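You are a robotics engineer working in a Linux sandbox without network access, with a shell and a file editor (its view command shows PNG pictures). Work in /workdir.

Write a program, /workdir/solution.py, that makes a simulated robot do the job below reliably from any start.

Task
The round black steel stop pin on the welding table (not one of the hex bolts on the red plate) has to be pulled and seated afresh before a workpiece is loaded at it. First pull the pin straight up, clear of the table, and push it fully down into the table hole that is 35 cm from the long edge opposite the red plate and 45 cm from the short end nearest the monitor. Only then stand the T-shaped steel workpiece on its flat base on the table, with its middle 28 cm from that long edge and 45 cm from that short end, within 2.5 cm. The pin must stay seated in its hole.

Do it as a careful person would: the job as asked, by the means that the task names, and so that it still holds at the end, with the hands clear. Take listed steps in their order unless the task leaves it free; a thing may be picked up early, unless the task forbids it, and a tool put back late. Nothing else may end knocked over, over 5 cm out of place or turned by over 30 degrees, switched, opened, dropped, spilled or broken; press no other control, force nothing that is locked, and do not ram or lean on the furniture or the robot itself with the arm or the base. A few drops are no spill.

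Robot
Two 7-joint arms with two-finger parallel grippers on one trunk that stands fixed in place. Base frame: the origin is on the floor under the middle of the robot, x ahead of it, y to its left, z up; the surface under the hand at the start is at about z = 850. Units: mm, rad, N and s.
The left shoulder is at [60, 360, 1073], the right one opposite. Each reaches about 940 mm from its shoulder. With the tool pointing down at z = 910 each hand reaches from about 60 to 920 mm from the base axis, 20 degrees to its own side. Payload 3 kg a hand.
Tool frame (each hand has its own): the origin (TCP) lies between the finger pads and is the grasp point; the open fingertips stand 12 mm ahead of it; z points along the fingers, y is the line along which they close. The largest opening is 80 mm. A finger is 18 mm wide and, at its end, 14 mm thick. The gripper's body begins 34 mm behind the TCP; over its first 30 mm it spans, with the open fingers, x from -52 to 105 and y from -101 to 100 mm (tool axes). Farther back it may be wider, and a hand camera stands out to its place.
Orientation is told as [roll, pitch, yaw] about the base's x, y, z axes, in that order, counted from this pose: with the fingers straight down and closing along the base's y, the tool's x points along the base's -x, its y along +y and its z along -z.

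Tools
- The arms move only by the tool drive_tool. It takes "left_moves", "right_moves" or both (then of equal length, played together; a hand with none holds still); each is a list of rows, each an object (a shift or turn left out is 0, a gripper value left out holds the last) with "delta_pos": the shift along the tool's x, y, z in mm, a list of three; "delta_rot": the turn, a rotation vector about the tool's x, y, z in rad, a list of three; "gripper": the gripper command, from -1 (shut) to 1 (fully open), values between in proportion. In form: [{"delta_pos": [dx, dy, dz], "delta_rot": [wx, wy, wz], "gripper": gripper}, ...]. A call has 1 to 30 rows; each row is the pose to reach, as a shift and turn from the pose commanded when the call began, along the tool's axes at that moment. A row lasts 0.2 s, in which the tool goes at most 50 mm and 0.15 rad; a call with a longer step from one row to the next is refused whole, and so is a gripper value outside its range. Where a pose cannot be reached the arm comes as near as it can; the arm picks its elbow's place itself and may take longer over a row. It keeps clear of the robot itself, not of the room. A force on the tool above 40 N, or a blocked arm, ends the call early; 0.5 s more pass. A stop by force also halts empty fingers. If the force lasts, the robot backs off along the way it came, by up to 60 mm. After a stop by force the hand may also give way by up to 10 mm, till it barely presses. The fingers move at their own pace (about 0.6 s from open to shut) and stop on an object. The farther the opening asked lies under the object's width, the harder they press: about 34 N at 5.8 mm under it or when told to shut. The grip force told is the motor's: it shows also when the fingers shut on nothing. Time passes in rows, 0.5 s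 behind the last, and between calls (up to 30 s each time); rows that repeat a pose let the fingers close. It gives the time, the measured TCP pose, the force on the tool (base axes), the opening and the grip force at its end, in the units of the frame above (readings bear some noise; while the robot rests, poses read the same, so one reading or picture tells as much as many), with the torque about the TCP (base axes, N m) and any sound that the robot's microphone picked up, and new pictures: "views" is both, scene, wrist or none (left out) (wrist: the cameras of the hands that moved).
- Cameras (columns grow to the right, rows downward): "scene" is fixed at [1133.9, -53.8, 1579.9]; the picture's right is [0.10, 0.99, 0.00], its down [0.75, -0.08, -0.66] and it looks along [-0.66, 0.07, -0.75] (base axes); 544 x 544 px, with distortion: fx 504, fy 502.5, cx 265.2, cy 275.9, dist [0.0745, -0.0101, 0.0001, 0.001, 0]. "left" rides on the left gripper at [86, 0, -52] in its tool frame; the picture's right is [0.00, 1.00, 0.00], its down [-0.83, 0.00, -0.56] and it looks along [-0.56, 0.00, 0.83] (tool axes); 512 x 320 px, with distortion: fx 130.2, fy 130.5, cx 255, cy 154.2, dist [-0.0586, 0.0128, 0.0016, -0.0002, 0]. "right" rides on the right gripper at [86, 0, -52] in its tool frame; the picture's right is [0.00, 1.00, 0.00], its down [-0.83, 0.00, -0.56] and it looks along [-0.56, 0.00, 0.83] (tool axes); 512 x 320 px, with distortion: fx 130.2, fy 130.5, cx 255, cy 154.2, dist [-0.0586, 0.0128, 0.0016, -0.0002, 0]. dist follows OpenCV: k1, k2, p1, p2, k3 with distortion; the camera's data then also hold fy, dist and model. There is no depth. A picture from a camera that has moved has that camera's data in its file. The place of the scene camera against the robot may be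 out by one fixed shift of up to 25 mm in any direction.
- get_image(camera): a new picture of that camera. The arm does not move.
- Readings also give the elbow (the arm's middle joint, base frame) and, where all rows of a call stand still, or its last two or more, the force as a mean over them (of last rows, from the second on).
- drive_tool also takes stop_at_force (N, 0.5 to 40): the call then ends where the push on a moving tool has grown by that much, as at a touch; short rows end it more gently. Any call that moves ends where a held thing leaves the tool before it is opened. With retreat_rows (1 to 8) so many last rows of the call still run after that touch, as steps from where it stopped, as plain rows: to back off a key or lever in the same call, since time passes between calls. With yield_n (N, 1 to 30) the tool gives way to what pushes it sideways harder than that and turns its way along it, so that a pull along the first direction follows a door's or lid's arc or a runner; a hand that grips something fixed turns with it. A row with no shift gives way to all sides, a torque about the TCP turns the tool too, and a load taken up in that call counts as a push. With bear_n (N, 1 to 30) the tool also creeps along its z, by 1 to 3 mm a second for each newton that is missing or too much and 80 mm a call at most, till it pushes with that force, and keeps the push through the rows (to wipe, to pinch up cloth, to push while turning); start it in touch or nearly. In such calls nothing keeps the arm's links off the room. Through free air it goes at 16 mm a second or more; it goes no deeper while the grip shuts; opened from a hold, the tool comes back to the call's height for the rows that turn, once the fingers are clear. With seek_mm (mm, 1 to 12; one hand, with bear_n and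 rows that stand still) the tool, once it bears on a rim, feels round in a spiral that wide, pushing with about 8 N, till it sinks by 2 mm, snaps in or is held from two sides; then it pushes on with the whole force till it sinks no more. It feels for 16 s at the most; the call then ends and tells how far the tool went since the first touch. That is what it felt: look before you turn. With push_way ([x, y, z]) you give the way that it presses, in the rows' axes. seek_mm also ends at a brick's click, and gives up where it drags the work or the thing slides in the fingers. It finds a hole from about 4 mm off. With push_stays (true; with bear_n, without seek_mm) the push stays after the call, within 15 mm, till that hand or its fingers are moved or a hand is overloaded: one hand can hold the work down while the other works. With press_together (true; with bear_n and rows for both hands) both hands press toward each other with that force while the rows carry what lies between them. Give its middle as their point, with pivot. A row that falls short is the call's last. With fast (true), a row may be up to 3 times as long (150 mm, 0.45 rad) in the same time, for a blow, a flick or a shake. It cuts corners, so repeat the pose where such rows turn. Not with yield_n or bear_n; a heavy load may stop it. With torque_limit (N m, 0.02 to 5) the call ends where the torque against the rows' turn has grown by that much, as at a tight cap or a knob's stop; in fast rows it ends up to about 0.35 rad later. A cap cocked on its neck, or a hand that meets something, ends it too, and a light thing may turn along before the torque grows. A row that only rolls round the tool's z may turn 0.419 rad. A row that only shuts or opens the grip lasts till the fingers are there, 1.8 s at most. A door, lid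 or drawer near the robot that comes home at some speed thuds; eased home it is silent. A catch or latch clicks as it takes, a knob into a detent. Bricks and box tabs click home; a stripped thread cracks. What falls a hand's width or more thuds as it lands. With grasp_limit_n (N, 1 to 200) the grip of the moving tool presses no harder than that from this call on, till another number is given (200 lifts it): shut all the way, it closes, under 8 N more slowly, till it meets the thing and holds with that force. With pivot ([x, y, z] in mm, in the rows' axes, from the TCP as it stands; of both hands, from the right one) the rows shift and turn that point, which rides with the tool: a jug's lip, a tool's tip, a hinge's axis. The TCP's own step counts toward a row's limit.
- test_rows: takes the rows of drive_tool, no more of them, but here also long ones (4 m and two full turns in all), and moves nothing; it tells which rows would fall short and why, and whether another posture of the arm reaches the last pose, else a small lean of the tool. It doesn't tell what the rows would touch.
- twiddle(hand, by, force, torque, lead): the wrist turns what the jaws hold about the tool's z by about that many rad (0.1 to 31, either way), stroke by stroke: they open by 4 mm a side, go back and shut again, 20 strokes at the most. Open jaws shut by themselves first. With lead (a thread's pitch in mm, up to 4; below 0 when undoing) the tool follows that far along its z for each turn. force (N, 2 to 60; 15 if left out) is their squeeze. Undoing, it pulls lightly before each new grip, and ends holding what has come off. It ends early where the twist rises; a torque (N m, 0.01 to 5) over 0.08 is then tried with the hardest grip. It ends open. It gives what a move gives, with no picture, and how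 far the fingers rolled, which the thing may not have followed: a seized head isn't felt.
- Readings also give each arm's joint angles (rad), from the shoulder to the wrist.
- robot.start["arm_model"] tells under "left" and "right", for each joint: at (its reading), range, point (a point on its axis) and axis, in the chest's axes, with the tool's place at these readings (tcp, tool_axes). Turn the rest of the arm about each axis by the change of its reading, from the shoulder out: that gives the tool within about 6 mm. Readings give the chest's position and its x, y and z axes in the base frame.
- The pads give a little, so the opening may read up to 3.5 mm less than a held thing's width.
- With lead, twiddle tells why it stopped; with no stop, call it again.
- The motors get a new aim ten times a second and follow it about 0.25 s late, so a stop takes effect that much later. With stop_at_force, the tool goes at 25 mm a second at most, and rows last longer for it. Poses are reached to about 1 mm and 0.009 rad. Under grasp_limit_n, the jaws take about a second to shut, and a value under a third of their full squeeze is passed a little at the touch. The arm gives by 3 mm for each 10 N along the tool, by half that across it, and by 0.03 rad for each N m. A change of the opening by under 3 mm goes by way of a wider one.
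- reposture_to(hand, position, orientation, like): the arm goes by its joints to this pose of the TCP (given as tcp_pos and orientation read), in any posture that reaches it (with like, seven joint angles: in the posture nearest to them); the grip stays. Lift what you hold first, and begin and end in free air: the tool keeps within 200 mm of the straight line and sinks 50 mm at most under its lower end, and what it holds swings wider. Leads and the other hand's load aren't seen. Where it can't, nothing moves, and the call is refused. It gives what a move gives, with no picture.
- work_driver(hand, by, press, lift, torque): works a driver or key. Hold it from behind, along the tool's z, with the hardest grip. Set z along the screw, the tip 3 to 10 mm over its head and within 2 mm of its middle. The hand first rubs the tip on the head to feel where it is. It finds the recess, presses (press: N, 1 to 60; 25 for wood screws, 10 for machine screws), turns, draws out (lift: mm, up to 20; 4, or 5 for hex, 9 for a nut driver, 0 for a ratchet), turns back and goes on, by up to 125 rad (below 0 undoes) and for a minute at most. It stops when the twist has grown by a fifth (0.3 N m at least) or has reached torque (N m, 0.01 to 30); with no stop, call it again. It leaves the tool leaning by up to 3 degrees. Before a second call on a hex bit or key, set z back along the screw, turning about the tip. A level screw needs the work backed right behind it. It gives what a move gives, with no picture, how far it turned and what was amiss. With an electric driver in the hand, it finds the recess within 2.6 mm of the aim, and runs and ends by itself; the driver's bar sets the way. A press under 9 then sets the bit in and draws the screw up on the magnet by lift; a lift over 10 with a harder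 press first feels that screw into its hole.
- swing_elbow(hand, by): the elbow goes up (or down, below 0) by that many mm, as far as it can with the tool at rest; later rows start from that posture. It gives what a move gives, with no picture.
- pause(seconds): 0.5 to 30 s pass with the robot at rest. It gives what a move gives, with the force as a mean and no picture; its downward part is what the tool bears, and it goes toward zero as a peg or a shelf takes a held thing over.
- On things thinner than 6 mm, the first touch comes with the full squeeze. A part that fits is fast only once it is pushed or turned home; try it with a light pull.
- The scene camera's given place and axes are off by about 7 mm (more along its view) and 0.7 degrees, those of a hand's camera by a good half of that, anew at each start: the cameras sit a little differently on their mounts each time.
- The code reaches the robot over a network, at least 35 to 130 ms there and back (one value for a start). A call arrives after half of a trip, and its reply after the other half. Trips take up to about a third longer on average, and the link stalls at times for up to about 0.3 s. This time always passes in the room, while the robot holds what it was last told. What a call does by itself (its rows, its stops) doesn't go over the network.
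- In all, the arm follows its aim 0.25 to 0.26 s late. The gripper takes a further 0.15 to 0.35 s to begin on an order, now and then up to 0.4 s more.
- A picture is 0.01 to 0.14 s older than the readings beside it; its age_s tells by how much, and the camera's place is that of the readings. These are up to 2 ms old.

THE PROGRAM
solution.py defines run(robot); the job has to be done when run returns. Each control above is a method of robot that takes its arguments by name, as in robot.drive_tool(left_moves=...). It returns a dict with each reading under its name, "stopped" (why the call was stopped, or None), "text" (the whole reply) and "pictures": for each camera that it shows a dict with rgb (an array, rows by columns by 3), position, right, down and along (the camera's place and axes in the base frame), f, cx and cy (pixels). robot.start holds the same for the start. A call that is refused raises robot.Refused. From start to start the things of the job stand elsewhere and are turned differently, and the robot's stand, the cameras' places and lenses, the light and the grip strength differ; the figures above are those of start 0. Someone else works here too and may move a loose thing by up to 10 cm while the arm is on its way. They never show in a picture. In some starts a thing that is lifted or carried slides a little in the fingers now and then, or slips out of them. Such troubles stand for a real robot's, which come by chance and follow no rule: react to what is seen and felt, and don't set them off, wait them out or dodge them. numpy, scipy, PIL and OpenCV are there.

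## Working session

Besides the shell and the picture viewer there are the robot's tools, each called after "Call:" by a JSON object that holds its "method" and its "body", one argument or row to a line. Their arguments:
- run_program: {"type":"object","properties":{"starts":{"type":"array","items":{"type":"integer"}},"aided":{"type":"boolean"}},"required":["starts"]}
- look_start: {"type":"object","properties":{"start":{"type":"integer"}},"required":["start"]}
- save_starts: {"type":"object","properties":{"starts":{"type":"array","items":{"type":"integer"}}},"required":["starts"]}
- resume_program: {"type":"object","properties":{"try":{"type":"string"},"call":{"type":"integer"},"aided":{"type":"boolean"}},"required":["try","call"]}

Start 0 reads:
time_s: 0.0
left_tcp_pos: [611.4, 260.3, 1145.8]
left_orientation: [0.0, 0.0, 0.0]
left_wrist_force: [-0.6, 1.4, -1.0]
left_ft_torque: [-0.01, -0.02, -0.01]
left_gripper_width: 80.1
left_finger_force: 0.1
left_joint angles: [0.14, -0.003, 0.038, 1.88, 0.0, 1.265, 0.178]
left_elbow: [139.0, 345.7, 1389.3]
right_tcp_pos: [557.2, -267.3, 1078.2]
right_orientation: [0.0, 0.0, 0.0]
right_wrist_force: [-0.5, -0.6, -0.2]
right_ft_torque: [0.02, 0.03, 0.0]
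right_gripper_width: 80.2
right_finger_force: 0.1
right_joint angles: [0.099, -0.129, 0.082, 2.199, 0.012, 1.07, 0.176]
right_elbow: [100.8, -348.7, 1398.1]
chest position: [0.0, 0.1, 1072.9]
chest axes: [[1.0, -0.0004, 0.0], [0.0004, 1.0, 0.0], [0.0, 0.0, 1.0]]
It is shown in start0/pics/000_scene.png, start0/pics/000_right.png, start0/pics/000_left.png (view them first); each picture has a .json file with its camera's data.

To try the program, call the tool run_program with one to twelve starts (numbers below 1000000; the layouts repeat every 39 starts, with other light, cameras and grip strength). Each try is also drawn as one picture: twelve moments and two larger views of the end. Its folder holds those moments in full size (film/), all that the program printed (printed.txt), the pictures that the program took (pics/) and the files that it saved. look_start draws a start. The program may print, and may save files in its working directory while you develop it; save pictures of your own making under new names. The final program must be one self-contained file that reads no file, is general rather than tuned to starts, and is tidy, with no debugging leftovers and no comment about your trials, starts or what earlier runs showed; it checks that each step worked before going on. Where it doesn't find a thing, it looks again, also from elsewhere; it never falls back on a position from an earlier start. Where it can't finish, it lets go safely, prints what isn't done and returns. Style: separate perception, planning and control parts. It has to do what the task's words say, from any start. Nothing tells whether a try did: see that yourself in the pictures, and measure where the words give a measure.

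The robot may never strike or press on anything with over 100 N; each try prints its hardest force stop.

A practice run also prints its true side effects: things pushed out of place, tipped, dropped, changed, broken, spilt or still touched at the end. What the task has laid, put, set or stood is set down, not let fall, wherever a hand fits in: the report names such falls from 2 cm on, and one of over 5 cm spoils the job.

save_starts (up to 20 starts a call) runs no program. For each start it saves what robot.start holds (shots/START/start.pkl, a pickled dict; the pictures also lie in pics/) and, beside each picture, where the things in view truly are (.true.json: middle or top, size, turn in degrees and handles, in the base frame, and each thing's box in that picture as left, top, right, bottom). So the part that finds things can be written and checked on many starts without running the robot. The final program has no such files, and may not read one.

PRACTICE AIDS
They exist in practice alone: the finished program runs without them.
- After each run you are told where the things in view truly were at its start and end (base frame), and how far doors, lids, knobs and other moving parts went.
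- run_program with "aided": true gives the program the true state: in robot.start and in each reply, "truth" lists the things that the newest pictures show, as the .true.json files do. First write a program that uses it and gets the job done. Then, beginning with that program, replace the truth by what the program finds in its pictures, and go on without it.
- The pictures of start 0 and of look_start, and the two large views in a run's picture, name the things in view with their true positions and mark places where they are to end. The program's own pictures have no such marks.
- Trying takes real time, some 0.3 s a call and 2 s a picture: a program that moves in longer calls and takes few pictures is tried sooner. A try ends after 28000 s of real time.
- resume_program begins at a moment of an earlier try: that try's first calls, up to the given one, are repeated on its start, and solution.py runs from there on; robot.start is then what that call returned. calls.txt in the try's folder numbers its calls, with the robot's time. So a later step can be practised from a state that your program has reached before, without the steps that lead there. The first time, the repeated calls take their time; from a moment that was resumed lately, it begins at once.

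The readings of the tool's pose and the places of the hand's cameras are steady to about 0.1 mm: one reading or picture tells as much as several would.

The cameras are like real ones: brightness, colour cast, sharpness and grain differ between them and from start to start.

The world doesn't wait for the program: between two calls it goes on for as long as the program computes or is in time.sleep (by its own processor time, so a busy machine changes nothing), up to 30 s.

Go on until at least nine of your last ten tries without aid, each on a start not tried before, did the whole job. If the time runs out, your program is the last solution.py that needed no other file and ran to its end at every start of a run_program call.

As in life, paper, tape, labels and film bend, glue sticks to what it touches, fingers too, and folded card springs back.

```bash
cd /workdir; ls -laR . | head -50; for f in start0/pics/*.json; do echo $f; cat $f; echo; done; nproc; free -g; python3 -c "import cv2, scipy, numpy; print(cv2.__version__, scipy.__version__, numpy.__version__)"; pip list 2>/dev/null
```

```text
.:
total 16
drwxr-xr-x  4 agent agent 4096 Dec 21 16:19 .
drwxr-xr-x 22 root  root  4096 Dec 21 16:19 ..
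drwxr-xr-x  2 agent agent 4096 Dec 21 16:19 pics
drwxr-xr-x  3 agent agent 4096 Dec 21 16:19 start0

./pics:
total 8
drwxr-xr-x 2 agent agent 4096 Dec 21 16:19 .
drwxr-xr-x 4 agent agent 4096 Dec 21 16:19 ..

./start0:
total 12
drwxr-xr-x 3 agent agent 4096 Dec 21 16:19 .
drwxr-xr-x 4 agent agent 4096 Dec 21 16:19 ..
drwxr-xr-x 2 agent agent 4096 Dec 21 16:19 pics

./start0/pics:
total 756
drwxr-xr-x 2 agent agent   4096 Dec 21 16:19 .
drwxr-xr-x 3 agent agent   4096 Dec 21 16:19 ..
-rw-r--r-- 1 agent agent    273 Jan  1  1970 000_left.json
-rw-r--r-- 1 agent agent 196315 Jan  1  1970 000_left.png
-rw-r--r-- 1 agent agent    272 Jan  1  1970 000_right.json
-rw-r--r-- 1 agent agent 195275 Jan  1  1970 000_right.png
-rw-r--r-- 1 agent agent    272 Jan  1  1970 000_scene.json
-rw-r--r-- 1 agent agent 359182 Jan  1  1970 000_scene.png
start0/pics/000_left.json
{"position": [525.8, 259.6, 1198.5], "right": [0.0009, 1.0, 0.0003], "down": [0.8272, -0.0009, 0.5619], "along": [0.5619, -0.0002, -0.8272], "f": 130.2, "cx": 255.0, "cy": 154.2, "fy": 130.5, "dist": [-0.0586, 0.0128, 0.0016, -0.0002, 0], "model": "radial", "age_s": 0.044}
start0/pics/000_right.json
{"position": [471.5, -266.5, 1129.3], "right": [0.0004, 1.0, 0.0002], "down": [0.8272, -0.0004, 0.562], "along": [0.562, -0.0001, -0.8272], "f": 130.2, "cx": 255.0, "cy": 154.2, "fy": 130.5, "dist": [-0.0586, 0.0128, 0.0016, -0.0002, 0], "model": "radial", "age_s": 0.038}
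start0/pics/000_scene.json
{"position": [1133.9, -53.8, 1579.9], "right": [0.102, 0.9948, 0.0], "down": [0.7455, -0.0764, -0.6621], "along": [-0.6586, 0.0675, -0.7494], "f": 504.0, "cx": 265.2, "cy": 275.9, "fy": 502.5, "dist": [0.0745, -0.0101, 0.0001, 0.001, 0], "model": "radial", "age_s": 0.088}
2
               total        used        free      shared  buff/cache   available
Mem:               3           0           3           0           0           3
Swap:              0           0           0
4.12.0 1.16.1 2.3.5
```

View /workdir/start0/pics/000_scene.png

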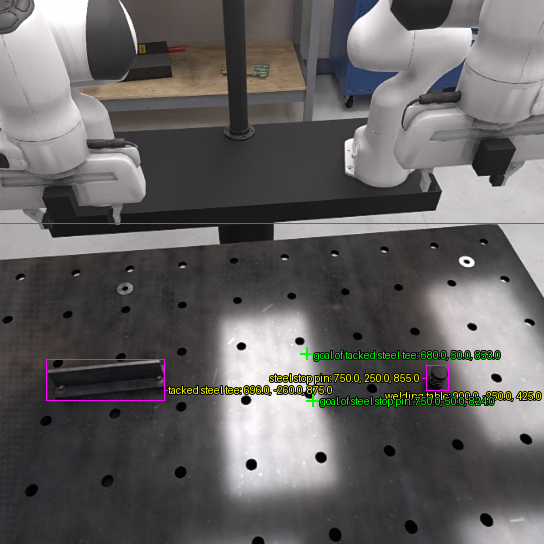

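View /workdir/start0/pics/000_right.png

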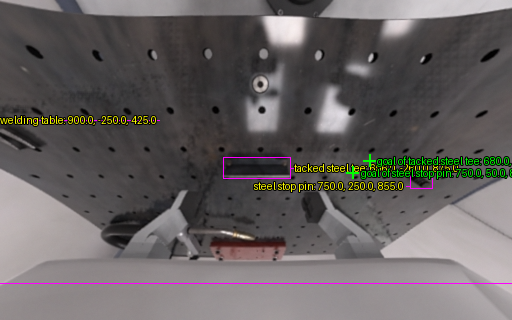

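View /workdir/start0/pics/000_left.png

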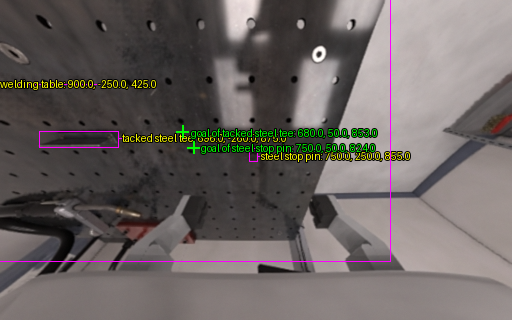

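Call:
{"method": "save_starts", "body": {
  "starts": [0,1,2,3,4,5,6,7,8,9,10,11,12,13,14,15,16,17,18,19]
}}

```text
shots/0: start.pkl, pics/000_scene.true.json, pics/000_right.true.json, pics/000_left.true.json
shots/1: start.pkl, pics/000_scene.true.json, pics/000_right.true.json, pics/000_left.true.json
shots/2: start.pkl, pics/000_scene.true.json, pics/000_right.true.json, pics/000_left.true.json
shots/3: start.pkl, pics/000_scene.true.json, pics/000_right.true.json, pics/000_left.true.json
shots/4: start.pkl, pics/000_scene.true.json, pics/000_right.true.json, pics/000_left.true.json
shots/5: start.pkl, pics/000_scene.true.json, pics/000_right.true.json, pics/000_left.true.json
shots/6: start.pkl, pics/000_scene.true.json, pics/000_right.true.json, pics/000_left.true.json
shots/7: start.pkl, pics/000_scene.true.json, pics/000_right.true.json, pics/000_left.true.json
shots/8: start.pkl, pics/000_scene.true.json, pics/000_right.true.json, pics/000_left.true.json
shots/9: start.pkl, pics/000_scene.true.json, pics/000_right.true.json, pics/000_left.true.json
shots/10: start.pkl, pics/000_scene.true.json, pics/000_right.true.json, pics/000_left.true.json
shots/11: start.pkl, pics/000_scene.true.json, pics/000_right.true.json, pics/000_left.true.json
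shots/12: start.pkl, pics/000_scene.true.json, pics/000_right.true.json, pics/000_left.true.json
shots/13: start.pkl, pics/000_scene.true.json, pics/000_right.true.json, pics/000_left.true.json
shots/14: start.pkl, pics/000_scene.true.json, pics/000_right.true.json, pics/000_left.true.json
shots/15: start.pkl, pics/000_scene.true.json, pics/000_right.true.json, pics/000_left.true.json
shots/16: start.pkl, pics/000_scene.true.json, pics/000_right.true.json, pics/000_left.true.json
shots/17: start.pkl, pics/000_scene.true.json, pics/000_right.true.json, pics/000_left.true.json
shots/18: start.pkl, pics/000_scene.true.json, pics/000_right.true.json, pics/000_left.true.json
shots/19: start.pkl, pics/000_scene.true.json, pics/000_right.true.json, pics/000_left.true.json
```

Call:
{"method": "look_start", "body": {
  "start": 1
}}

```text
time_s: 0.0
left_tcp_pos: [557.8, 222.6, 1160.3]
left_orientation: [0.0, 0.0, 0.0]
left_wrist_force: [-0.2, 0.1, -0.8]
left_ft_torque: [0.0, 0.0, 0.03]
left_gripper_width: 79.9
left_finger_force: 0.0
left_joint angles: [0.178, -0.143, 0.086, 2.004, 0.012, 1.281, 0.258]
left_elbow: [99.2, 346.9, 1398.9]
right_tcp_pos: [617.2, -271.2, 1174.6]
right_orientation: [0.0, 0.0, 0.0]
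right_wrist_force: [0.6, -0.2, -0.1]
right_ft_torque: [-0.02, 0.0, 0.06]
right_gripper_width: 80.2
right_finger_force: 0.0
right_joint angles: [0.094, 0.005, 0.065, 1.796, 0.0, 1.34, 0.159]
right_elbow: [143.0, -346.7, 1390.3]
chest position: [-0.0, 0.2, 1073.0]
chest axes: [[1.0, -0.0004, 0.0], [0.0004, 1.0, 0.0], [0.0, 0.0, 1.0]]
pictures: runs/002_start1/pics/000_scene.png, runs/002_start1/pics/000_right.png, runs/002_start1/pics/000_left.png
```

Call:
{"method": "save_starts", "body": {
  "starts": [20,21,22,23,24,25,26,27,28,29,30,31,32,33,34,35,36,37,38,39]
}}

```text
shots/20: start.pkl, pics/000_scene.true.json, pics/000_right.true.json, pics/000_left.true.json
shots/21: start.pkl, pics/000_scene.true.json, pics/000_right.true.json, pics/000_left.true.json
shots/22: start.pkl, pics/000_scene.true.json, pics/000_right.true.json, pics/000_left.true.json
shots/23: start.pkl, pics/000_scene.true.json, pics/000_right.true.json, pics/000_left.true.json
shots/24: start.pkl, pics/000_scene.true.json, pics/000_right.true.json, pics/000_left.true.json
shots/25: start.pkl, pics/000_scene.true.json, pics/000_right.true.json, pics/000_left.true.json
shots/26: start.pkl, pics/000_scene.true.json, pics/000_right.true.json, pics/000_left.true.json
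shots/27: start.pkl, pics/000_scene.true.json, pics/000_right.true.json, pics/000_left.true.json
shots/28: start.pkl, pics/000_scene.true.json, pics/000_right.true.json, pics/000_left.true.json
shots/29: start.pkl, pics/000_scene.true.json, pics/000_right.true.json, pics/000_left.true.json
shots/30: start.pkl, pics/000_scene.true.json, pics/000_right.true.json, pics/000_left.true.json
shots/31: start.pkl, pics/000_scene.true.json, pics/000_right.true.json, pics/000_left.true.json
shots/32: start.pkl, pics/000_scene.true.json, pics/000_right.true.json, pics/000_left.true.json
shots/33: start.pkl, pics/000_scene.true.json, pics/000_right.true.json, pics/000_left.true.json
shots/34: start.pkl, pics/000_scene.true.json, pics/000_right.true.json, pics/000_left.true.json
shots/35: start.pkl, pics/000_scene.true.json, pics/000_right.true.json, pics/000_left.true.json
shots/36: start.pkl, pics/000_scene.true.json, pics/000_right.true.json, pics/000_left.true.json
shots/37: start.pkl, pics/000_scene.true.json, pics/000_right.true.json, pics/000_left.true.json
shots/38: start.pkl, pics/000_scene.true.json, pics/000_right.true.json, pics/000_left.true.json
shots/39: start.pkl, pics/000_scene.true.json, pics/000_right.true.json, pics/000_left.true.json
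```

```bash
cd /workdir; ls -R shots/0; for f in shots/0/pics/*.true.json; do echo $f; cat $f; echo; done; python3 -c "
import pickle
d=pickle.load(open('shots/0/start.pkl','rb'))
for k,v in d.items():
    if k=='pictures':
        for c,p in v.items(): print(c,{a:(b if a!='rgb' else b.shape) for a,b in p.items()})
    else: print(k,repr(v))
"
```

```text
shots/0:
pics
start.pkl

shots/0/pics:
000_left.json
000_left.png
000_left.true.json
000_right.json
000_right.png
000_right.true.json
000_scene.json
000_scene.png
000_scene.true.json
shots/0/pics/000_left.true.json
{"time_s": 0.0, "things": [{"name": "steel stop pin", "centre": [750.0, 250.0, 855.0], "size": [25.0, 25.0, 62.0], "yaw": 180.0, "tilt": 0, "foot_top_z": [824.0, 886.0], "box": [249, 148, 257, 161]}, {"name": "fifth row seventh column table hole", "top": [750.0, 50.0, 824.0], "size": [16.0, 16.0], "yaw": 180.0}, {"name": "tacked steel tee", "centre": [696.0, -260.0, 875.0], "size": [40.0, 165.0, 50.0], "yaw": 180.0, "tilt": 0, "foot_top_z": [850.0, 900.0], "box": [39, 131, 118, 147]}, {"name": "welding table", "centre": [900.0, -250.0, 425.0], "size": [1000.0, 1500.0, 850.0], "yaw": 180.0, "tilt": 0, "foot_top_z": [0.0, 850.0], "box": [-194, -95, 390, 261]}]}
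shots/0/pics/000_right.true.json
{"time_s": 0.0, "things": [{"name": "steel stop pin", "centre": [750.0, 250.0, 855.0], "size": [25.0, 25.0, 62.0], "yaw": 180.0, "tilt": 0, "foot_top_z": [824.0, 886.0], "box": [410, 175, 432, 188]}, {"name": "fifth row seventh column table hole", "top": [750.0, 50.0, 824.0], "size": [16.0, 16.0], "yaw": 180.0}, {"name": "tacked steel tee", "centre": [696.0, -260.0, 875.0], "size": [40.0, 165.0, 50.0], "yaw": 180.0, "tilt": 0, "foot_top_z": [850.0, 900.0], "box": [223, 157, 290, 178]}, {"name": "welding table", "centre": [900.0, -250.0, 425.0], "size": [1000.0, 1500.0, 850.0], "yaw": 180.0, "tilt": 0, "foot_top_z": [0.0, 850.0], "box": [-166, -40, 675, 283]}]}
shots/0/pics/000_scene.true.json
{"time_s": 0.0, "things": [{"name": "steel stop pin", "centre": [750.0, 250.0, 855.0], "size": [25.0, 25.0, 62.0], "yaw": 180.0, "tilt": 0, "foot_top_z": [824.0, 886.0], "box": [426, 365, 448, 390]}, {"name": "fifth row seventh column table hole", "top": [750.0, 50.0, 824.0], "size": [16.0, 16.0], "yaw": 180.0}, {"name": "tacked steel tee", "centre": [696.0, -260.0, 875.0], "size": [40.0, 165.0, 50.0], "yaw": 180.0, "tilt": 0, "foot_top_z": [850.0, 900.0], "box": [46, 359, 164, 400]}, {"name": "welding table", "centre": [900.0, -250.0, 425.0], "size": [1000.0, 1500.0, 850.0], "yaw": 180.0, "tilt": 0, "foot_top_z": [0.0, 850.0], "box": [-21, 223, 552, 562]}]}
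stopped None
text 'time_s: 0.0\nleft_tcp_pos: [611.4, 260.3, 1145.8]\nleft_orientation: [0.0, 0.0, 0.0]\nleft_wrist_force: [-0.6, 1.4, -1.0]\nleft_ft_torque: [-0.01, -0.02, -0.01]\nleft_gripper_width: 80.1\nleft_finger_force: 0.1\nleft_joint angles: [0.14, -0.003, 0.038, 1.88, 0.0, 1.265, 0.178]\nleft_elbow: [139.0, 345.7, 1389.3]\nright_tcp_pos: [557.2, -267.3, 1078.2]\nright_orientation: [0.0, 0.0, 0.0]\nright_wrist_force: [-0.5, -0.6, -0.2]\nright_ft_torque: [0.02, 0.03, 0.0]\nright_gripper_width: 80.2\nright_finger_force: 0.1\nright_joint angles: [0.099, -0.129, 0.082, 2.199, 0.012, 1.07, 0.176]\nright_elbow: [100.8, -348.7, 1398.1]\nchest position: [0.0, 0.1, 1072.9]\nchest axes: [[1.0, -0.0004, 0.0], [0.0004, 1.0, 0.0], [0.0, 0.0, 1.0]]'
time_s 0.0
left_tcp_pos [611.4, 260.3, 1145.8]
left_orientation [0.0, 0.0, 0.0]
left_wrist_force [-0.6, 1.4, -1.0]
left_ft_torque [-0.01, -0.02, -0.01]
left_gripper_width 80.1
left_finger_force 0.1
left_joint angles [0.14, -0.003, 0.038, 1.88, 0.0, 1.265, 0.178]
left_elbow [139.0, 345.7, 1389.3]
right_tcp_pos [557.2, -267.3, 1078.2]
right_orientation [0.0, 0.0, 0.0]
right_wrist_force [-0.5, -0.6, -0.2]
right_ft_torque [0.02, 0.03, 0.0]
right_gripper_width 80.2
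right_finger_force 0.1
right_joint angles [0.099, -0.129, 0.082, 2.199, 0.012, 1.07, 0.176]
right_elbow [100.8, -348.7, 1398.1]
chest position [0.0, 0.1, 1072.9]
chest axes [[1.0, -0.0004, 0.0], [0.0004, 1.0, 0.0], [0.0, 0.0, 1.0]]
scene {'position': array([1133.9,  -53.8, 1579.9]), 'right': array([0.102 , 0.9948, 0.    ]), 'down': array([ 0.7455, -0.0764, -0.6621]), 'along': array([-0.6586,  0.0675, -0.7494]), 'f': 504.0, 'cx': 265.2, 'cy': 275.9, 'fy': 502.5, 'dist': array([ 0.0745, -0.0101,  0.0001,  0.001 ,  0.    ]), 'model': 'radial', 'age_s': 0.088, 'rgb': (544, 544, 3)}
right {'position': array([ 471.5, -266.5, 1129.3]), 'right': array([4.e-04, 1.e+00, 2.e-04]), 'down': array([ 8.272e-01, -4.000e-04,  5.620e-01]), 'along': array([ 5.620e-01, -1.000e-04, -8.272e-01]), 'f': 130.2, 'cx': 255.0, 'cy': 154.2, 'fy': 130.5, 'dist': array([-0.0586,  0.0128,  0.0016, -0.0002,  0.    ]), 'model': 'radial', 'age_s': 0.038, 'rgb': (320, 512, 3)}
left {'position': array([ 525.8,  259.6, 1198.5]), 'right': array([9.e-04, 1.e+00, 3.e-04]), 'down': array([ 0.8272, -0.0009,  0.5619]), 'along': array([ 5.619e-01, -2.000e-04, -8.272e-01]), 'f': 130.2, 'cx': 255.0, 'cy': 154.2, 'fy': 130.5, 'dist': array([-0.0586,  0.0128,  0.0016, -0.0002,  0.    ]), 'model': 'radial', 'age_s': 0.044, 'rgb': (320, 512, 3)}
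arm_model {'left': {'at': [0.1398, -0.00419, 0.03875, 1.87989, 0.00017, 1.26589, 0.17802], 'range': [[-2.86234, 2.86234], [-1.72788, 1.72788], [-2.86234, 2.86234], [0.10472, 3.03687], [-2.86234, 2.86234], [-0.57596, 3.12414], [-3.64774, 2.07694]], 'point': [[60.0, 360.0, 0.0], [60.0, 360.0, 0.0], [58.7, 360.2, 316.0], [139.9, 345.5, 316.3], [524.7, 276.1, 279.7], [524.7, 276.1, 279.7], [611.3, 260.5, 172.7]], 'axis': [[0.0, 0.0, -1.0], [0.1393, 0.9902, 0.0], [0.0041, -0.0006, -1.0], [0.1776, 0.9841, 0.0002], [-0.9387, 0.1694, 0.3002], [0.1776, 0.9841, 0.0], [0.0, 0.0, 1.0]], 'slides': [False, False, False, False, False, False, False], 'tcp': [611.3, 260.5, 72.7], 'tool_axes': [[-1.0, 0.0004, 0.0], [0.0004, 1.0, 0.0], [0.0, 0.0, -1.0]]}, 'right': {'at': [0.10001, -0.12846, 0.08168, 2.19911, 0.01187, 1.07058, 0.17558], 'range': [[-2.86234, 2.86234], [-1.72788, 1.72788], [-2.86234, 2.86234], [0.10472, 3.03687], [-2.86234, 2.86234], [-0.57596, 3.12414], [-3.64774, 2.07694]], 'point': [[60.0, -360.0, 0.0], [60.0, -360.0, 0.0], [19.7, -364.0, 313.4], [100.2, -349.2, 323.9], [470.8, -282.6, 212.2], [470.8, -282.6, 212.2], [557.4, -267.2, 105.2]], 'axis': [[0.0, 0.0, 1.0], [-0.0998, 0.995, 0.0], [-0.1275, -0.0128, 0.9918], [-0.18, 0.9836, -0.0105], [0.864, 0.1531, -0.4796], [-0.1744, 0.9847, 0.0], [0.0, 0.0, -1.0]], 'slides': [False, False, False, False, False, False, False], 'tcp': [557.4, -267.2, 5.2], 'tool_axes': [[-1.0, 0.0003, 0.0001], [0.0003, 1.0, 0.0], [0.0, 0.0, -1.0]]}}
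```

View /workdir/runs/002_start1/pics/000_scene.png

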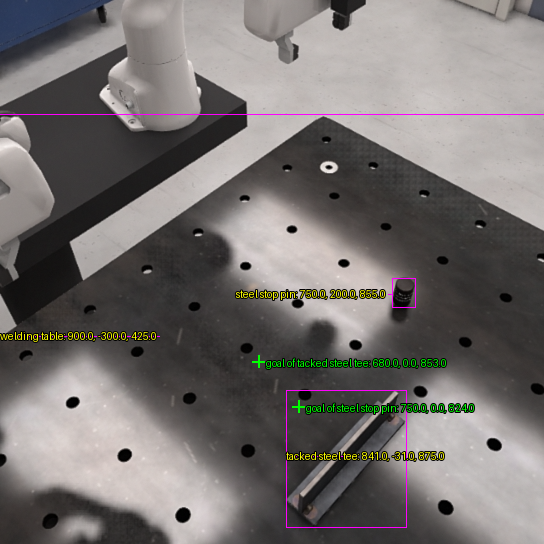

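```bash
cd /workdir; cat > tab.py <<'E'
import json,pickle,numpy as np
for s in range(40):
    T={}
    for c in ['scene','left','right']:
        for t in json.load(open(f'shots/{s}/pics/000_{c}.true.json'))['things']:
            T.setdefault(t['name'],t)
    d=pickle.load(open(f'shots/{s}/start.pkl','rb'))
    out=[]
    for n,t in T.items():
        out.append(f"{n[:22]}:{t.get('centre',t.get('top'))} y{t['yaw']} {t['size']}")
    print(s,' | '.join(sorted(out)))
    print('    cam',d['pictures']['scene']['position'],d['pictures']['scene']['along'],d['pictures']['scene']['f'], d['pictures']['left']['f'],d['left_tcp_pos'],d['right_tcp_pos'],d['chest position'])
E
python3 tab.py
```

```text
0 fifth row seventh colu:[750.0, 50.0, 824.0] y180.0 [16.0, 16.0] | steel stop pin:[750.0, 250.0, 855.0] y180.0 [25.0, 25.0, 62.0] | tacked steel tee:[696.0, -260.0, 875.0] y180.0 [40.0, 165.0, 50.0] | welding table:[900.0, -250.0, 425.0] y180.0 [1000.0, 1500.0, 850.0]
    cam [1133.9  -53.8 1579.9] [-0.6586  0.0675 -0.7494] 504.0 130.2 [611.4, 260.3, 1145.8] [557.2, -267.3, 1078.2] [0.0, 0.1, 1072.9]
1 fifth row seventh colu:[750.0, 0.0, 824.0] y180.0 [16.0, 16.0] | steel stop pin:[750.0, 200.0, 855.0] y180.0 [25.0, 25.0, 62.0] | tacked steel tee:[841.0, -31.0, 875.0] y180.0 [40.0, 165.0, 50.0] | welding table:[900.0, -300.0, 425.0] y180.0 [1000.0, 1500.0, 850.0]
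    cam [ 989.1 -313.8 1571.5] [-0.4424  0.4692 -0.7643] 651.7 130.2 [557.8, 222.6, 1160.3] [617.2, -271.2, 1174.6] [-0.0, 0.2, 1073.0]
2 fifth row seventh colu:[750.0, 100.0, 824.0] y180.0 [16.0, 16.0] | steel stop pin:[750.0, 300.0, 855.0] y180.0 [25.0, 25.0, 62.0] | tacked steel tee:[771.0, -112.0, 875.0] y180.0 [40.0, 165.0, 50.0] | welding table:[900.0, -200.0, 425.0] y180.0 [1000.0, 1500.0, 850.0]
    cam [ 969.8  283.  1628.3] [-0.436  -0.2936 -0.8507] 582.3 130.2 [456.2, 297.5, 1121.1] [649.3, -243.7, 1179.3] [-0.0, -0.0, 1073.0]
3 fifth row seventh colu:[750.0, 100.0, 824.0] y180.0 [16.0, 16.0] | steel stop pin:[750.0, 300.0, 855.0] y180.0 [25.0, 25.0, 62.0] | tacked steel tee:[919.0, 48.0, 875.0] y180.0 [40.0, 165.0, 50.0] | welding table:[900.0, -200.0, 425.0] y180.0 [1000.0, 1500.0, 850.0]
    cam [1049.6 -437.  1379.4] [-0.5099  0.6917 -0.5114] 613.2 130.2 [504.6, 317.6, 1171.6] [547.3, -121.5, 1140.1] [-0.1, 0.1, 1073.1]
4 fifth row seventh colu:[750.0, 50.0, 824.0] y180.0 [16.0, 16.0] | steel stop pin:[750.0, 250.0, 855.0] y180.0 [25.0, 25.0, 62.0] | tacked steel tee:[707.0, -188.0, 875.0] y180.0 [40.0, 165.0, 50.0] | welding table:[900.0, -250.0, 425.0] y180.0 [1000.0, 1500.0, 850.0]
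    cam [ 772.3  441.3 1596.4] [-0.2754 -0.5114 -0.814 ] 532.4 130.2 [465.8, 262.7, 1175.7] [552.8, -158.5, 1136.9] [0.2, -0.2, 1072.9]
5 fifth row seventh colu:[0.0, -800.0, 824.0] y90.0 [16.0, 16.0] | steel stop pin:[200.0, -800.0, 855.0] y90.0 [25.0, 25.0, 62.0] | tacked steel tee:[7.0, -1061.0, 875.0] y90.0 [40.0, 165.0, 50.0] | welding table:[-300.0, -950.0, 425.0] y90.0 [1000.0, 1500.0, 850.0]
    cam [-585.8 -329.3 1604.3] [ 0.7521 -0.2466 -0.6112] 365.8 130.2 [483.9, -35.9, 1090.2] [69.1, -779.7, 1084.5] [0.0, -0.1, 1073.0]
6 fifth row seventh colu:[750.0, 0.0, 824.0] y180.0 [16.0, 16.0] | steel stop pin:[750.0, 200.0, 855.0] y180.0 [25.0, 25.0, 62.0] | tacked steel tee:[668.0, -315.0, 875.0] y180.0 [40.0, 165.0, 50.0] | welding table:[900.0, -300.0, 425.0] y180.0 [1000.0, 1500.0, 850.0]
    cam [1176.5 -420.1 1423.4] [-0.7017  0.441  -0.5596] 535.5 130.2 [615.2, 197.0, 1136.8] [483.9, -174.8, 1131.3] [-0.0, -0.0, 1072.9]
7 fifth row seventh colu:[750.0, 50.0, 824.0] y180.0 [16.0, 16.0] | steel stop pin:[750.0, 250.0, 855.0] y180.0 [25.0, 25.0, 62.0] | tacked steel tee:[724.0, -45.0, 875.0] y180.0 [40.0, 165.0, 50.0] | welding table:[900.0, -250.0, 425.0] y180.0 [1000.0, 1500.0, 850.0]
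    cam [ 981.8 -180.5 1590.4] [-0.4809  0.3588 -0.8   ] 663.7 130.2 [622.8, 300.9, 1165.0] [575.0, -236.4, 1082.5] [-0.1, -0.2, 1073.1]
8 fifth row seventh colu:[750.0, 50.0, 824.0] y180.0 [16.0, 16.0] | steel stop pin:[750.0, 250.0, 855.0] y180.0 [25.0, 25.0, 62.0] | tacked steel tee:[880.0, -108.0, 875.0] y180.0 [40.0, 165.0, 50.0] | welding table:[900.0, -250.0, 425.0] y180.0 [1000.0, 1500.0, 850.0]
    cam [1339.9  382.5 1810.7] [-0.6307 -0.3041 -0.714 ] 734.1 130.2 [564.6, 301.9, 1184.0] [554.2, -237.5, 1178.8] [0.1, -0.1, 1073.1]
9 fifth row seventh colu:[750.0, 100.0, 824.0] y180.0 [16.0, 16.0] | steel stop pin:[750.0, 300.0, 855.0] y180.0 [25.0, 25.0, 62.0] | tacked steel tee:[898.0, -32.0, 875.0] y180.0 [40.0, 165.0, 50.0] | welding table:[900.0, -200.0, 425.0] y180.0 [1000.0, 1500.0, 850.0]
    cam [1235.   172.5 1506. ] [-0.7111 -0.1205 -0.6927] 591.2 130.2 [490.4, 344.9, 1101.1] [653.6, -187.7, 1172.9] [-0.0, -0.0, 1073.0]
10 fifth row seventh colu:[750.0, 50.0, 824.0] y-180.0 [16.0, 16.0] | steel stop pin:[750.0, 250.0, 855.0] y-180.0 [25.0, 25.0, 62.0] | tacked steel tee:[877.0, -49.0, 875.0] y180.0 [40.0, 165.0, 50.0] | welding table:[900.0, -250.0, 425.0] y-180.0 [1000.0, 1500.0, 850.0]
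    cam [1140.3   73.4 1594.3] [-0.6278 -0.0037 -0.7783] 623.7 130.2 [464.1, 275.5, 1179.1] [526.4, -148.2, 1158.5] [0.1, -0.1, 1073.0]
11 fifth row seventh colu:[750.0, 50.0, 824.0] y180.0 [16.0, 16.0] | steel stop pin:[750.0, 250.0, 855.0] y180.0 [25.0, 25.0, 62.0] | tacked steel tee:[732.0, -120.0, 875.0] y180.0 [40.0, 165.0, 50.0] | welding table:[900.0, -250.0, 425.0] y180.0 [1000.0, 1500.0, 850.0]
    cam [1121.9  358.8 1478.1] [-0.679  -0.3434 -0.6489] 528.0 130.2 [587.9, 367.9, 1118.8] [635.5, -229.3, 1175.9] [-0.0, 0.0, 1073.2]
12 fifth row seventh colu:[800.0, 50.0, 824.0] y180.0 [16.0, 16.0] | steel stop pin:[800.0, 250.0, 855.0] y180.0 [25.0, 25.0, 62.0] | tacked steel tee:[747.0, -125.0, 875.0] y180.0 [40.0, 165.0, 50.0] | welding table:[950.0, -250.0, 425.0] y180.0 [1000.0, 1500.0, 850.0]
    cam [ 821.3  623.9 1433.7] [-0.316  -0.7182 -0.62  ] 604.9 130.2 [460.7, 282.1, 1143.7] [614.7, -176.5, 1154.1] [0.0, -0.1, 1072.9]
13 fifth row seventh colu:[750.0, 50.0, 824.0] y180.0 [16.0, 16.0] | steel stop pin:[750.0, 250.0, 855.0] y180.0 [25.0, 25.0, 62.0] | tacked steel tee:[936.0, -131.0, 875.0] y180.0 [40.0, 165.0, 50.0] | welding table:[900.0, -250.0, 425.0] y180.0 [1000.0, 1500.0, 850.0]
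    cam [1268.4  -57.2 1506. ] [-0.7088  0.1068 -0.6973] 637.6 130.2 [626.1, 275.3, 1153.9] [631.4, -217.1, 1083.1] [-0.0, -0.1, 1073.0]
14 fifth row seventh colu:[750.0, 100.0, 824.0] y180.0 [16.0, 16.0] | steel stop pin:[750.0, 300.0, 855.0] y180.0 [25.0, 25.0, 62.0] | tacked steel tee:[863.0, 13.0, 875.0] y180.0 [40.0, 165.0, 50.0] | welding table:[900.0, -200.0, 425.0] y180.0 [1000.0, 1500.0, 850.0]
    cam [1094.9  -39.7 1609.3] [-0.5747  0.1556 -0.8035] 572.1 130.2 [572.6, 390.2, 1171.0] [497.4, -148.8, 1145.2] [0.0, 0.1, 1073.1]
15 fifth row seventh colu:[800.0, 50.0, 824.0] y180.0 [16.0, 16.0] | steel stop pin:[800.0, 250.0, 855.0] y180.0 [25.0, 25.0, 62.0] | tacked steel tee:[880.0, 44.0, 875.0] y180.0 [40.0, 165.0, 50.0] | welding table:[950.0, -250.0, 425.0] y180.0 [1000.0, 1500.0, 850.0]
    cam [1126.4  354.5 1477.1] [-0.6332 -0.3901 -0.6685] 613.7 130.2 [511.5, 241.4, 1084.5] [636.4, -233.9, 1181.7] [0.0, 0.0, 1072.9]
16 fifth row seventh colu:[800.0, 50.0, 824.0] y180.0 [16.0, 16.0] | steel stop pin:[800.0, 250.0, 855.0] y180.0 [25.0, 25.0, 62.0] | tacked steel tee:[929.0, -88.0, 875.0] y180.0 [40.0, 165.0, 50.0] | welding table:[950.0, -250.0, 425.0] y180.0 [1000.0, 1500.0, 850.0]
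    cam [1247.2  -70.  1526.7] [-0.681   0.1669 -0.713 ] 665.8 130.2 [545.4, 346.5, 1128.5] [506.3, -150.1, 1102.5] [-0.1, 0.0, 1073.0]
17 fifth row seventh colu:[750.0, 100.0, 824.0] y180.0 [16.0, 16.0] | steel stop pin:[750.0, 300.0, 855.0] y180.0 [25.0, 25.0, 62.0] | tacked steel tee:[729.0, -195.0, 875.0] y180.0 [40.0, 165.0, 50.0] | welding table:[900.0, -200.0, 425.0] y180.0 [1000.0, 1500.0, 850.0]
    cam [ 940.6 -394.9 1572.3] [-0.4017  0.4836 -0.7777] 551.2 130.2 [490.0, 225.1, 1099.3] [528.6, -206.9, 1173.2] [-0.1, 0.1, 1072.9]
18 fifth row seventh colu:[800.0, 0.0, 824.0] y180.0 [16.0, 16.0] | steel stop pin:[800.0, 200.0, 855.0] y180.0 [25.0, 25.0, 62.0] | tacked steel tee:[713.0, -273.0, 875.0] y180.0 [40.0, 165.0, 50.0] | welding table:[950.0, -300.0, 425.0] y180.0 [1000.0, 1500.0, 850.0]
    cam [1144.1 -223.4 1573.6] [-0.6232  0.2458 -0.7424] 524.0 130.2 [594.1, 186.6, 1118.9] [610.4, -302.4, 1142.2] [-0.1, 0.0, 1073.3]
19 fifth row seventh colu:[750.0, 0.0, 824.0] y-180.0 [16.0, 16.0] | steel stop pin:[750.0, 300.0, 855.0] y10.0 [25.0, 25.0, 62.0] | tacked steel tee:[790.0, -8.0, 875.0] y-180.0 [40.0, 165.0, 50.0] | welding table:[900.0, -300.0, 425.0] y-180.0 [1000.0, 1500.0, 850.0]
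    cam [ 897.2 -243.5 1604.9] [-0.3513  0.441  -0.8259] 659.8 130.2 [541.2, 338.7, 1091.1] [636.2, -199.8, 1103.3] [-0.2, 0.0, 1073.0]
20 fifth row seventh colu:[750.0, 50.0, 824.0] y180.0 [16.0, 16.0] | steel stop pin:[750.0, 250.0, 855.0] y180.0 [25.0, 25.0, 62.0] | tacked steel tee:[816.0, -207.0, 875.0] y180.0 [40.0, 165.0, 50.0] | welding table:[900.0, -250.0, 425.0] y180.0 [1000.0, 1500.0, 850.0]
    cam [1081.2  389.3 1504.1] [-0.5479 -0.4473 -0.7069] 472.0 130.2 [520.8, 297.5, 1131.5] [650.6, -180.4, 1076.9] [0.1, -0.1, 1072.9]
21 fifth row seventh colu:[750.0, 0.0, 824.0] y180.0 [16.0, 16.0] | steel stop pin:[750.0, 300.0, 855.0] y169.0 [25.0, 25.0, 62.0] | tacked steel tee:[808.0, -175.0, 875.0] y180.0 [40.0, 165.0, 50.0] | welding table:[900.0, -300.0, 425.0] y180.0 [1000.0, 1500.0, 850.0]
    cam [1158.2 -173.4 1520.4] [-0.6133  0.2952 -0.7326] 586.8 130.2 [577.7, 226.0, 1080.4] [548.5, -171.0, 1084.1] [0.1, 0.1, 1073.1]
22 fifth row seventh colu:[750.0, 100.0, 824.0] y180.0 [16.0, 16.0] | steel stop pin:[750.0, 300.0, 855.0] y180.0 [25.0, 25.0, 62.0] | tacked steel tee:[794.0, -13.0, 875.0] y180.0 [40.0, 165.0, 50.0] | welding table:[900.0, -200.0, 425.0] y180.0 [1000.0, 1500.0, 850.0]
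    cam [1171.4  250.9 1468.8] [-0.7116 -0.237  -0.6614] 559.8 130.2 [485.1, 305.5, 1153.4] [637.5, -216.8, 1161.0] [-0.1, 0.0, 1073.0]
23 fifth row seventh colu:[750.0, 50.0, 824.0] y180.0 [16.0, 16.0] | steel stop pin:[750.0, 250.0, 855.0] y180.0 [25.0, 25.0, 62.0] | tacked steel tee:[692.0, -242.0, 875.0] y180.0 [40.0, 165.0, 50.0] | welding table:[900.0, -250.0, 425.0] y180.0 [1000.0, 1500.0, 850.0]
    cam [1415.5 -241.7 1749.2] [-0.7083  0.2265 -0.6685] 734.1 130.2 [608.9, 343.9, 1156.6] [488.1, -191.1, 1077.3] [0.0, -0.0, 1072.9]
24 fifth row seventh colu:[750.0, 50.0, 824.0] y180.0 [16.0, 16.0] | steel stop pin:[750.0, 250.0, 855.0] y180.0 [25.0, 25.0, 62.0] | tacked steel tee:[805.0, -95.0, 875.0] y180.0 [40.0, 165.0, 50.0] | welding table:[900.0, -250.0, 425.0] y180.0 [1000.0, 1500.0, 850.0]
    cam [1159.7   85.7 1476.5] [-0.7265 -0.0454 -0.6856] 611.1 130.2 [493.9, 237.4, 1136.0] [672.3, -160.2, 1152.2] [-0.1, -0.1, 1072.9]
25 fifth row seventh colu:[750.0, 0.0, 824.0] y180.0 [16.0, 16.0] | steel stop pin:[750.0, 200.0, 855.0] y180.0 [25.0, 25.0, 62.0] | tacked steel tee:[748.0, -173.0, 875.0] y180.0 [40.0, 165.0, 50.0] | welding table:[900.0, -300.0, 425.0] y180.0 [1000.0, 1500.0, 850.0]
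    cam [1010.9  183.5 1566.9] [-0.5314 -0.2664 -0.8042] 593.7 130.2 [598.3, 236.4, 1172.3] [585.8, -241.8, 1118.1] [-0.1, -0.1, 1073.0]
26 fifth row seventh colu:[750.0, 50.0, 824.0] y180.0 [16.0, 16.0] | steel stop pin:[750.0, 250.0, 855.0] y180.0 [25.0, 25.0, 62.0] | tacked steel tee:[724.0, -258.0, 875.0] y180.0 [40.0, 165.0, 50.0] | welding table:[900.0, -250.0, 425.0] y180.0 [1000.0, 1500.0, 850.0]
    cam [ 995.4  513.4 1911.7] [-0.3422 -0.451  -0.8243] 734.1 130.2 [509.1, 241.8, 1143.5] [650.6, -229.6, 1143.8] [0.2, -0.0, 1073.0]
27 fifth row seventh colu:[750.0, 100.0, 824.0] y180.0 [16.0, 16.0] | steel stop pin:[750.0, 300.0, 855.0] y180.0 [25.0, 25.0, 62.0] | tacked steel tee:[848.0, 34.0, 875.0] y180.0 [40.0, 165.0, 50.0] | welding table:[900.0, -200.0, 425.0] y180.0 [1000.0, 1500.0, 850.0]
    cam [ 750.7 -341.3 1606.2] [-0.135   0.6012 -0.7876] 686.3 130.2 [477.5, 297.6, 1130.9] [541.0, -177.6, 1079.4] [-0.0, -0.0, 1073.0]
28 fifth row seventh colu:[750.0, 0.0, 824.0] y180.0 [16.0, 16.0] | steel stop pin:[750.0, 200.0, 855.0] y180.0 [25.0, 25.0, 62.0] | tacked steel tee:[741.0, -179.0, 875.0] y180.0 [40.0, 165.0, 50.0] | welding table:[900.0, -300.0, 425.0] y180.0 [1000.0, 1500.0, 850.0]
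    cam [1118.9   43.6 1559. ] [-0.6595  0.0153 -0.7515] 504.3 130.2 [605.2, 332.2, 1177.5] [612.9, -237.3, 1107.3] [-0.0, 0.2, 1073.1]
29 fifth row seventh colu:[707.0, -212.0, 824.0] y-135.0 [16.0, 16.0] | steel stop pin:[566.0, -71.0, 855.0] y-135.0 [25.0, 25.0, 62.0] | tacked steel tee:[939.0, -83.0, 875.0] y-135.0 [40.0, 165.0, 50.0] | welding table:[1025.0, -318.0, 425.0] y-135.0 [1000.0, 1500.0, 850.0]
    cam [1065.4 -253.7 1655.4] [-0.4779  0.1755 -0.8607] 539.2 130.2 [407.9, 46.5, 1108.5] [542.9, -405.2, 1094.6] [0.1, -0.1, 1073.1]
30 fifth row seventh colu:[750.0, -50.0, 824.0] y180.0 [16.0, 16.0] | steel stop pin:[750.0, 150.0, 855.0] y180.0 [25.0, 25.0, 62.0] | tacked steel tee:[869.0, -239.0, 875.0] y180.0 [40.0, 165.0, 50.0] | welding table:[900.0, -350.0, 425.0] y180.0 [1000.0, 1500.0, 850.0]
    cam [ 862.7  443.4 1562.4] [-0.2268 -0.6312 -0.7417] 663.2 130.2 [581.7, 224.9, 1081.9] [633.7, -273.6, 1133.6] [0.0, -0.0, 1073.0]
31 fifth row seventh colu:[750.0, 100.0, 824.0] y180.0 [16.0, 16.0] | steel stop pin:[750.0, 300.0, 855.0] y180.0 [25.0, 25.0, 62.0] | tacked steel tee:[708.0, -169.0, 875.0] y180.0 [40.0, 165.0, 50.0] | welding table:[900.0, -200.0, 425.0] y180.0 [1000.0, 1500.0, 850.0]
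    cam [1029.6   63.7 1625.7] [-0.5545 -0.0024 -0.8322] 520.4 130.2 [494.2, 347.3, 1115.1] [507.6, -196.8, 1087.8] [-0.1, -0.1, 1073.1]
32 fifth row seventh colu:[750.0, 100.0, 824.0] y180.0 [16.0, 16.0] | steel stop pin:[750.0, 300.0, 855.0] y180.0 [25.0, 25.0, 62.0] | tacked steel tee:[889.0, -70.0, 875.0] y180.0 [40.0, 165.0, 50.0] | welding table:[900.0, -200.0, 425.0] y180.0 [1000.0, 1500.0, 850.0]
    cam [1066.8 -341.5 1481.5] [-0.5131  0.519  -0.6836] 561.3 130.2 [594.8, 366.6, 1148.6] [592.3, -131.1, 1110.9] [-0.0, 0.1, 1072.9]
33 fifth row seventh colu:[800.0, 50.0, 824.0] y-180.0 [16.0, 16.0] | steel stop pin:[800.0, 250.0, 855.0] y-180.0 [25.0, 25.0, 62.0] | tacked steel tee:[850.0, -12.0, 875.0] y-180.0 [40.0, 165.0, 50.0] | welding table:[950.0, -250.0, 425.0] y-180.0 [1000.0, 1500.0, 850.0]
    cam [ 989.1  548.8 1428.3] [-0.4548 -0.6408 -0.6185] 601.1 130.2 [566.6, 288.0, 1166.1] [540.7, -201.8, 1137.0] [-0.2, 0.1, 1073.0]
34 fifth row seventh colu:[750.0, 100.0, 824.0] y180.0 [16.0, 16.0] | steel stop pin:[750.0, 300.0, 855.0] y180.0 [25.0, 25.0, 62.0] | tacked steel tee:[772.0, -206.0, 875.0] y180.0 [40.0, 165.0, 50.0] | welding table:[900.0, -200.0, 425.0] y180.0 [1000.0, 1500.0, 850.0]
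    cam [ 802.6 -524.4 2074. ] [-0.1384  0.4229 -0.8956] 734.1 130.2 [337.7, 675.2, 1084.5] [613.2, -219.0, 1139.0] [0.0, 0.1, 1073.0]
35 fifth row seventh colu:[750.0, 50.0, 824.0] y180.0 [16.0, 16.0] | steel stop pin:[750.0, 250.0, 855.0] y180.0 [25.0, 25.0, 62.0] | tacked steel tee:[756.0, -159.0, 875.0] y180.0 [40.0, 165.0, 50.0] | welding table:[900.0, -250.0, 425.0] y180.0 [1000.0, 1500.0, 850.0]
    cam [1101.   224.8 1513.3] [-0.6416 -0.2862 -0.7116] 594.3 130.2 [521.7, 221.6, 1112.9] [504.2, -139.5, 1176.0] [-0.1, -0.1, 1073.1]
36 fifth row seventh colu:[750.0, 50.0, 824.0] y180.0 [16.0, 16.0] | steel stop pin:[750.0, 250.0, 855.0] y180.0 [25.0, 25.0, 62.0] | tacked steel tee:[814.0, -96.0, 875.0] y180.0 [40.0, 165.0, 50.0] | welding table:[900.0, -250.0, 425.0] y180.0 [1000.0, 1500.0, 850.0]
    cam [1132.8  -49.  1507.7] [-0.6666  0.1532 -0.7295] 609.4 130.2 [506.2, 214.0, 1121.5] [602.0, -150.0, 1159.2] [0.1, -0.1, 1073.1]
37 fifth row seventh colu:[750.0, 100.0, 824.0] y180.0 [16.0, 16.0] | steel stop pin:[750.0, 300.0, 855.0] y180.0 [25.0, 25.0, 62.0] | tacked steel tee:[807.0, -223.0, 875.0] y180.0 [40.0, 165.0, 50.0] | welding table:[900.0, -200.0, 425.0] y180.0 [1000.0, 1500.0, 850.0]
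    cam [1249.1 -191.4 1443.1] [-0.7423  0.2727 -0.6121] 523.8 130.2 [550.3, 295.6, 1091.9] [600.6, -209.2, 1137.3] [0.1, 0.1, 1073.0]
38 fifth row seventh colu:[750.0, 0.0, 824.0] y180.0 [16.0, 16.0] | steel stop pin:[750.0, 200.0, 855.0] y180.0 [25.0, 25.0, 62.0] | tacked steel tee:[792.0, -115.0, 875.0] y180.0 [40.0, 165.0, 50.0] | welding table:[900.0, -300.0, 425.0] y180.0 [1000.0, 1500.0, 850.0]
    cam [ 847.8 -434.5 1498.3] [-0.337   0.5851 -0.7376] 601.3 130.2 [575.9, 227.1, 1130.6] [506.3, -200.0, 1152.4] [-0.2, 0.1, 1072.9]
39 fifth row seventh colu:[750.0, 50.0, 824.0] y180.0 [16.0, 16.0] | steel stop pin:[750.0, 250.0, 855.0] y180.0 [25.0, 25.0, 62.0] | tacked steel tee:[696.0, -260.0, 875.0] y180.0 [40.0, 165.0, 50.0] | welding table:[900.0, -250.0, 425.0] y180.0 [1000.0, 1500.0, 850.0]
    cam [1146.8   50.9 1560.2] [-0.6701 -0.0746 -0.7385] 511.8 130.2 [526.9, 216.0, 1106.7] [530.3, -184.9, 1135.8] [-0.1, -0.0, 1073.1]
```

```bash
cd /workdir; cat > mont.py <<'E'
import pickle,numpy as np,cv2
for k in range(4):
    ims=[]
    for s in range(k*12,min(40,k*12+12)):
        d=pickle.load(open(f'shots/{s}/start.pkl','rb'))
        im=d['pictures']['scene']['rgb'][:,:,::-1].copy()
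        cv2.putText(im,str(s),(5,30),0,1,(0,255,0),2)
        ims.append(cv2.resize(im,(480,480)))
    while len(ims)<12: ims.append(ims[0]*0)
    cv2.imwrite(f'pics/m{k}.png',np.vstack([np.hstack(ims[i*4:i*4+4]) for i in range(3)]))
E
python3 mont.py
```

```text
(no output)
```

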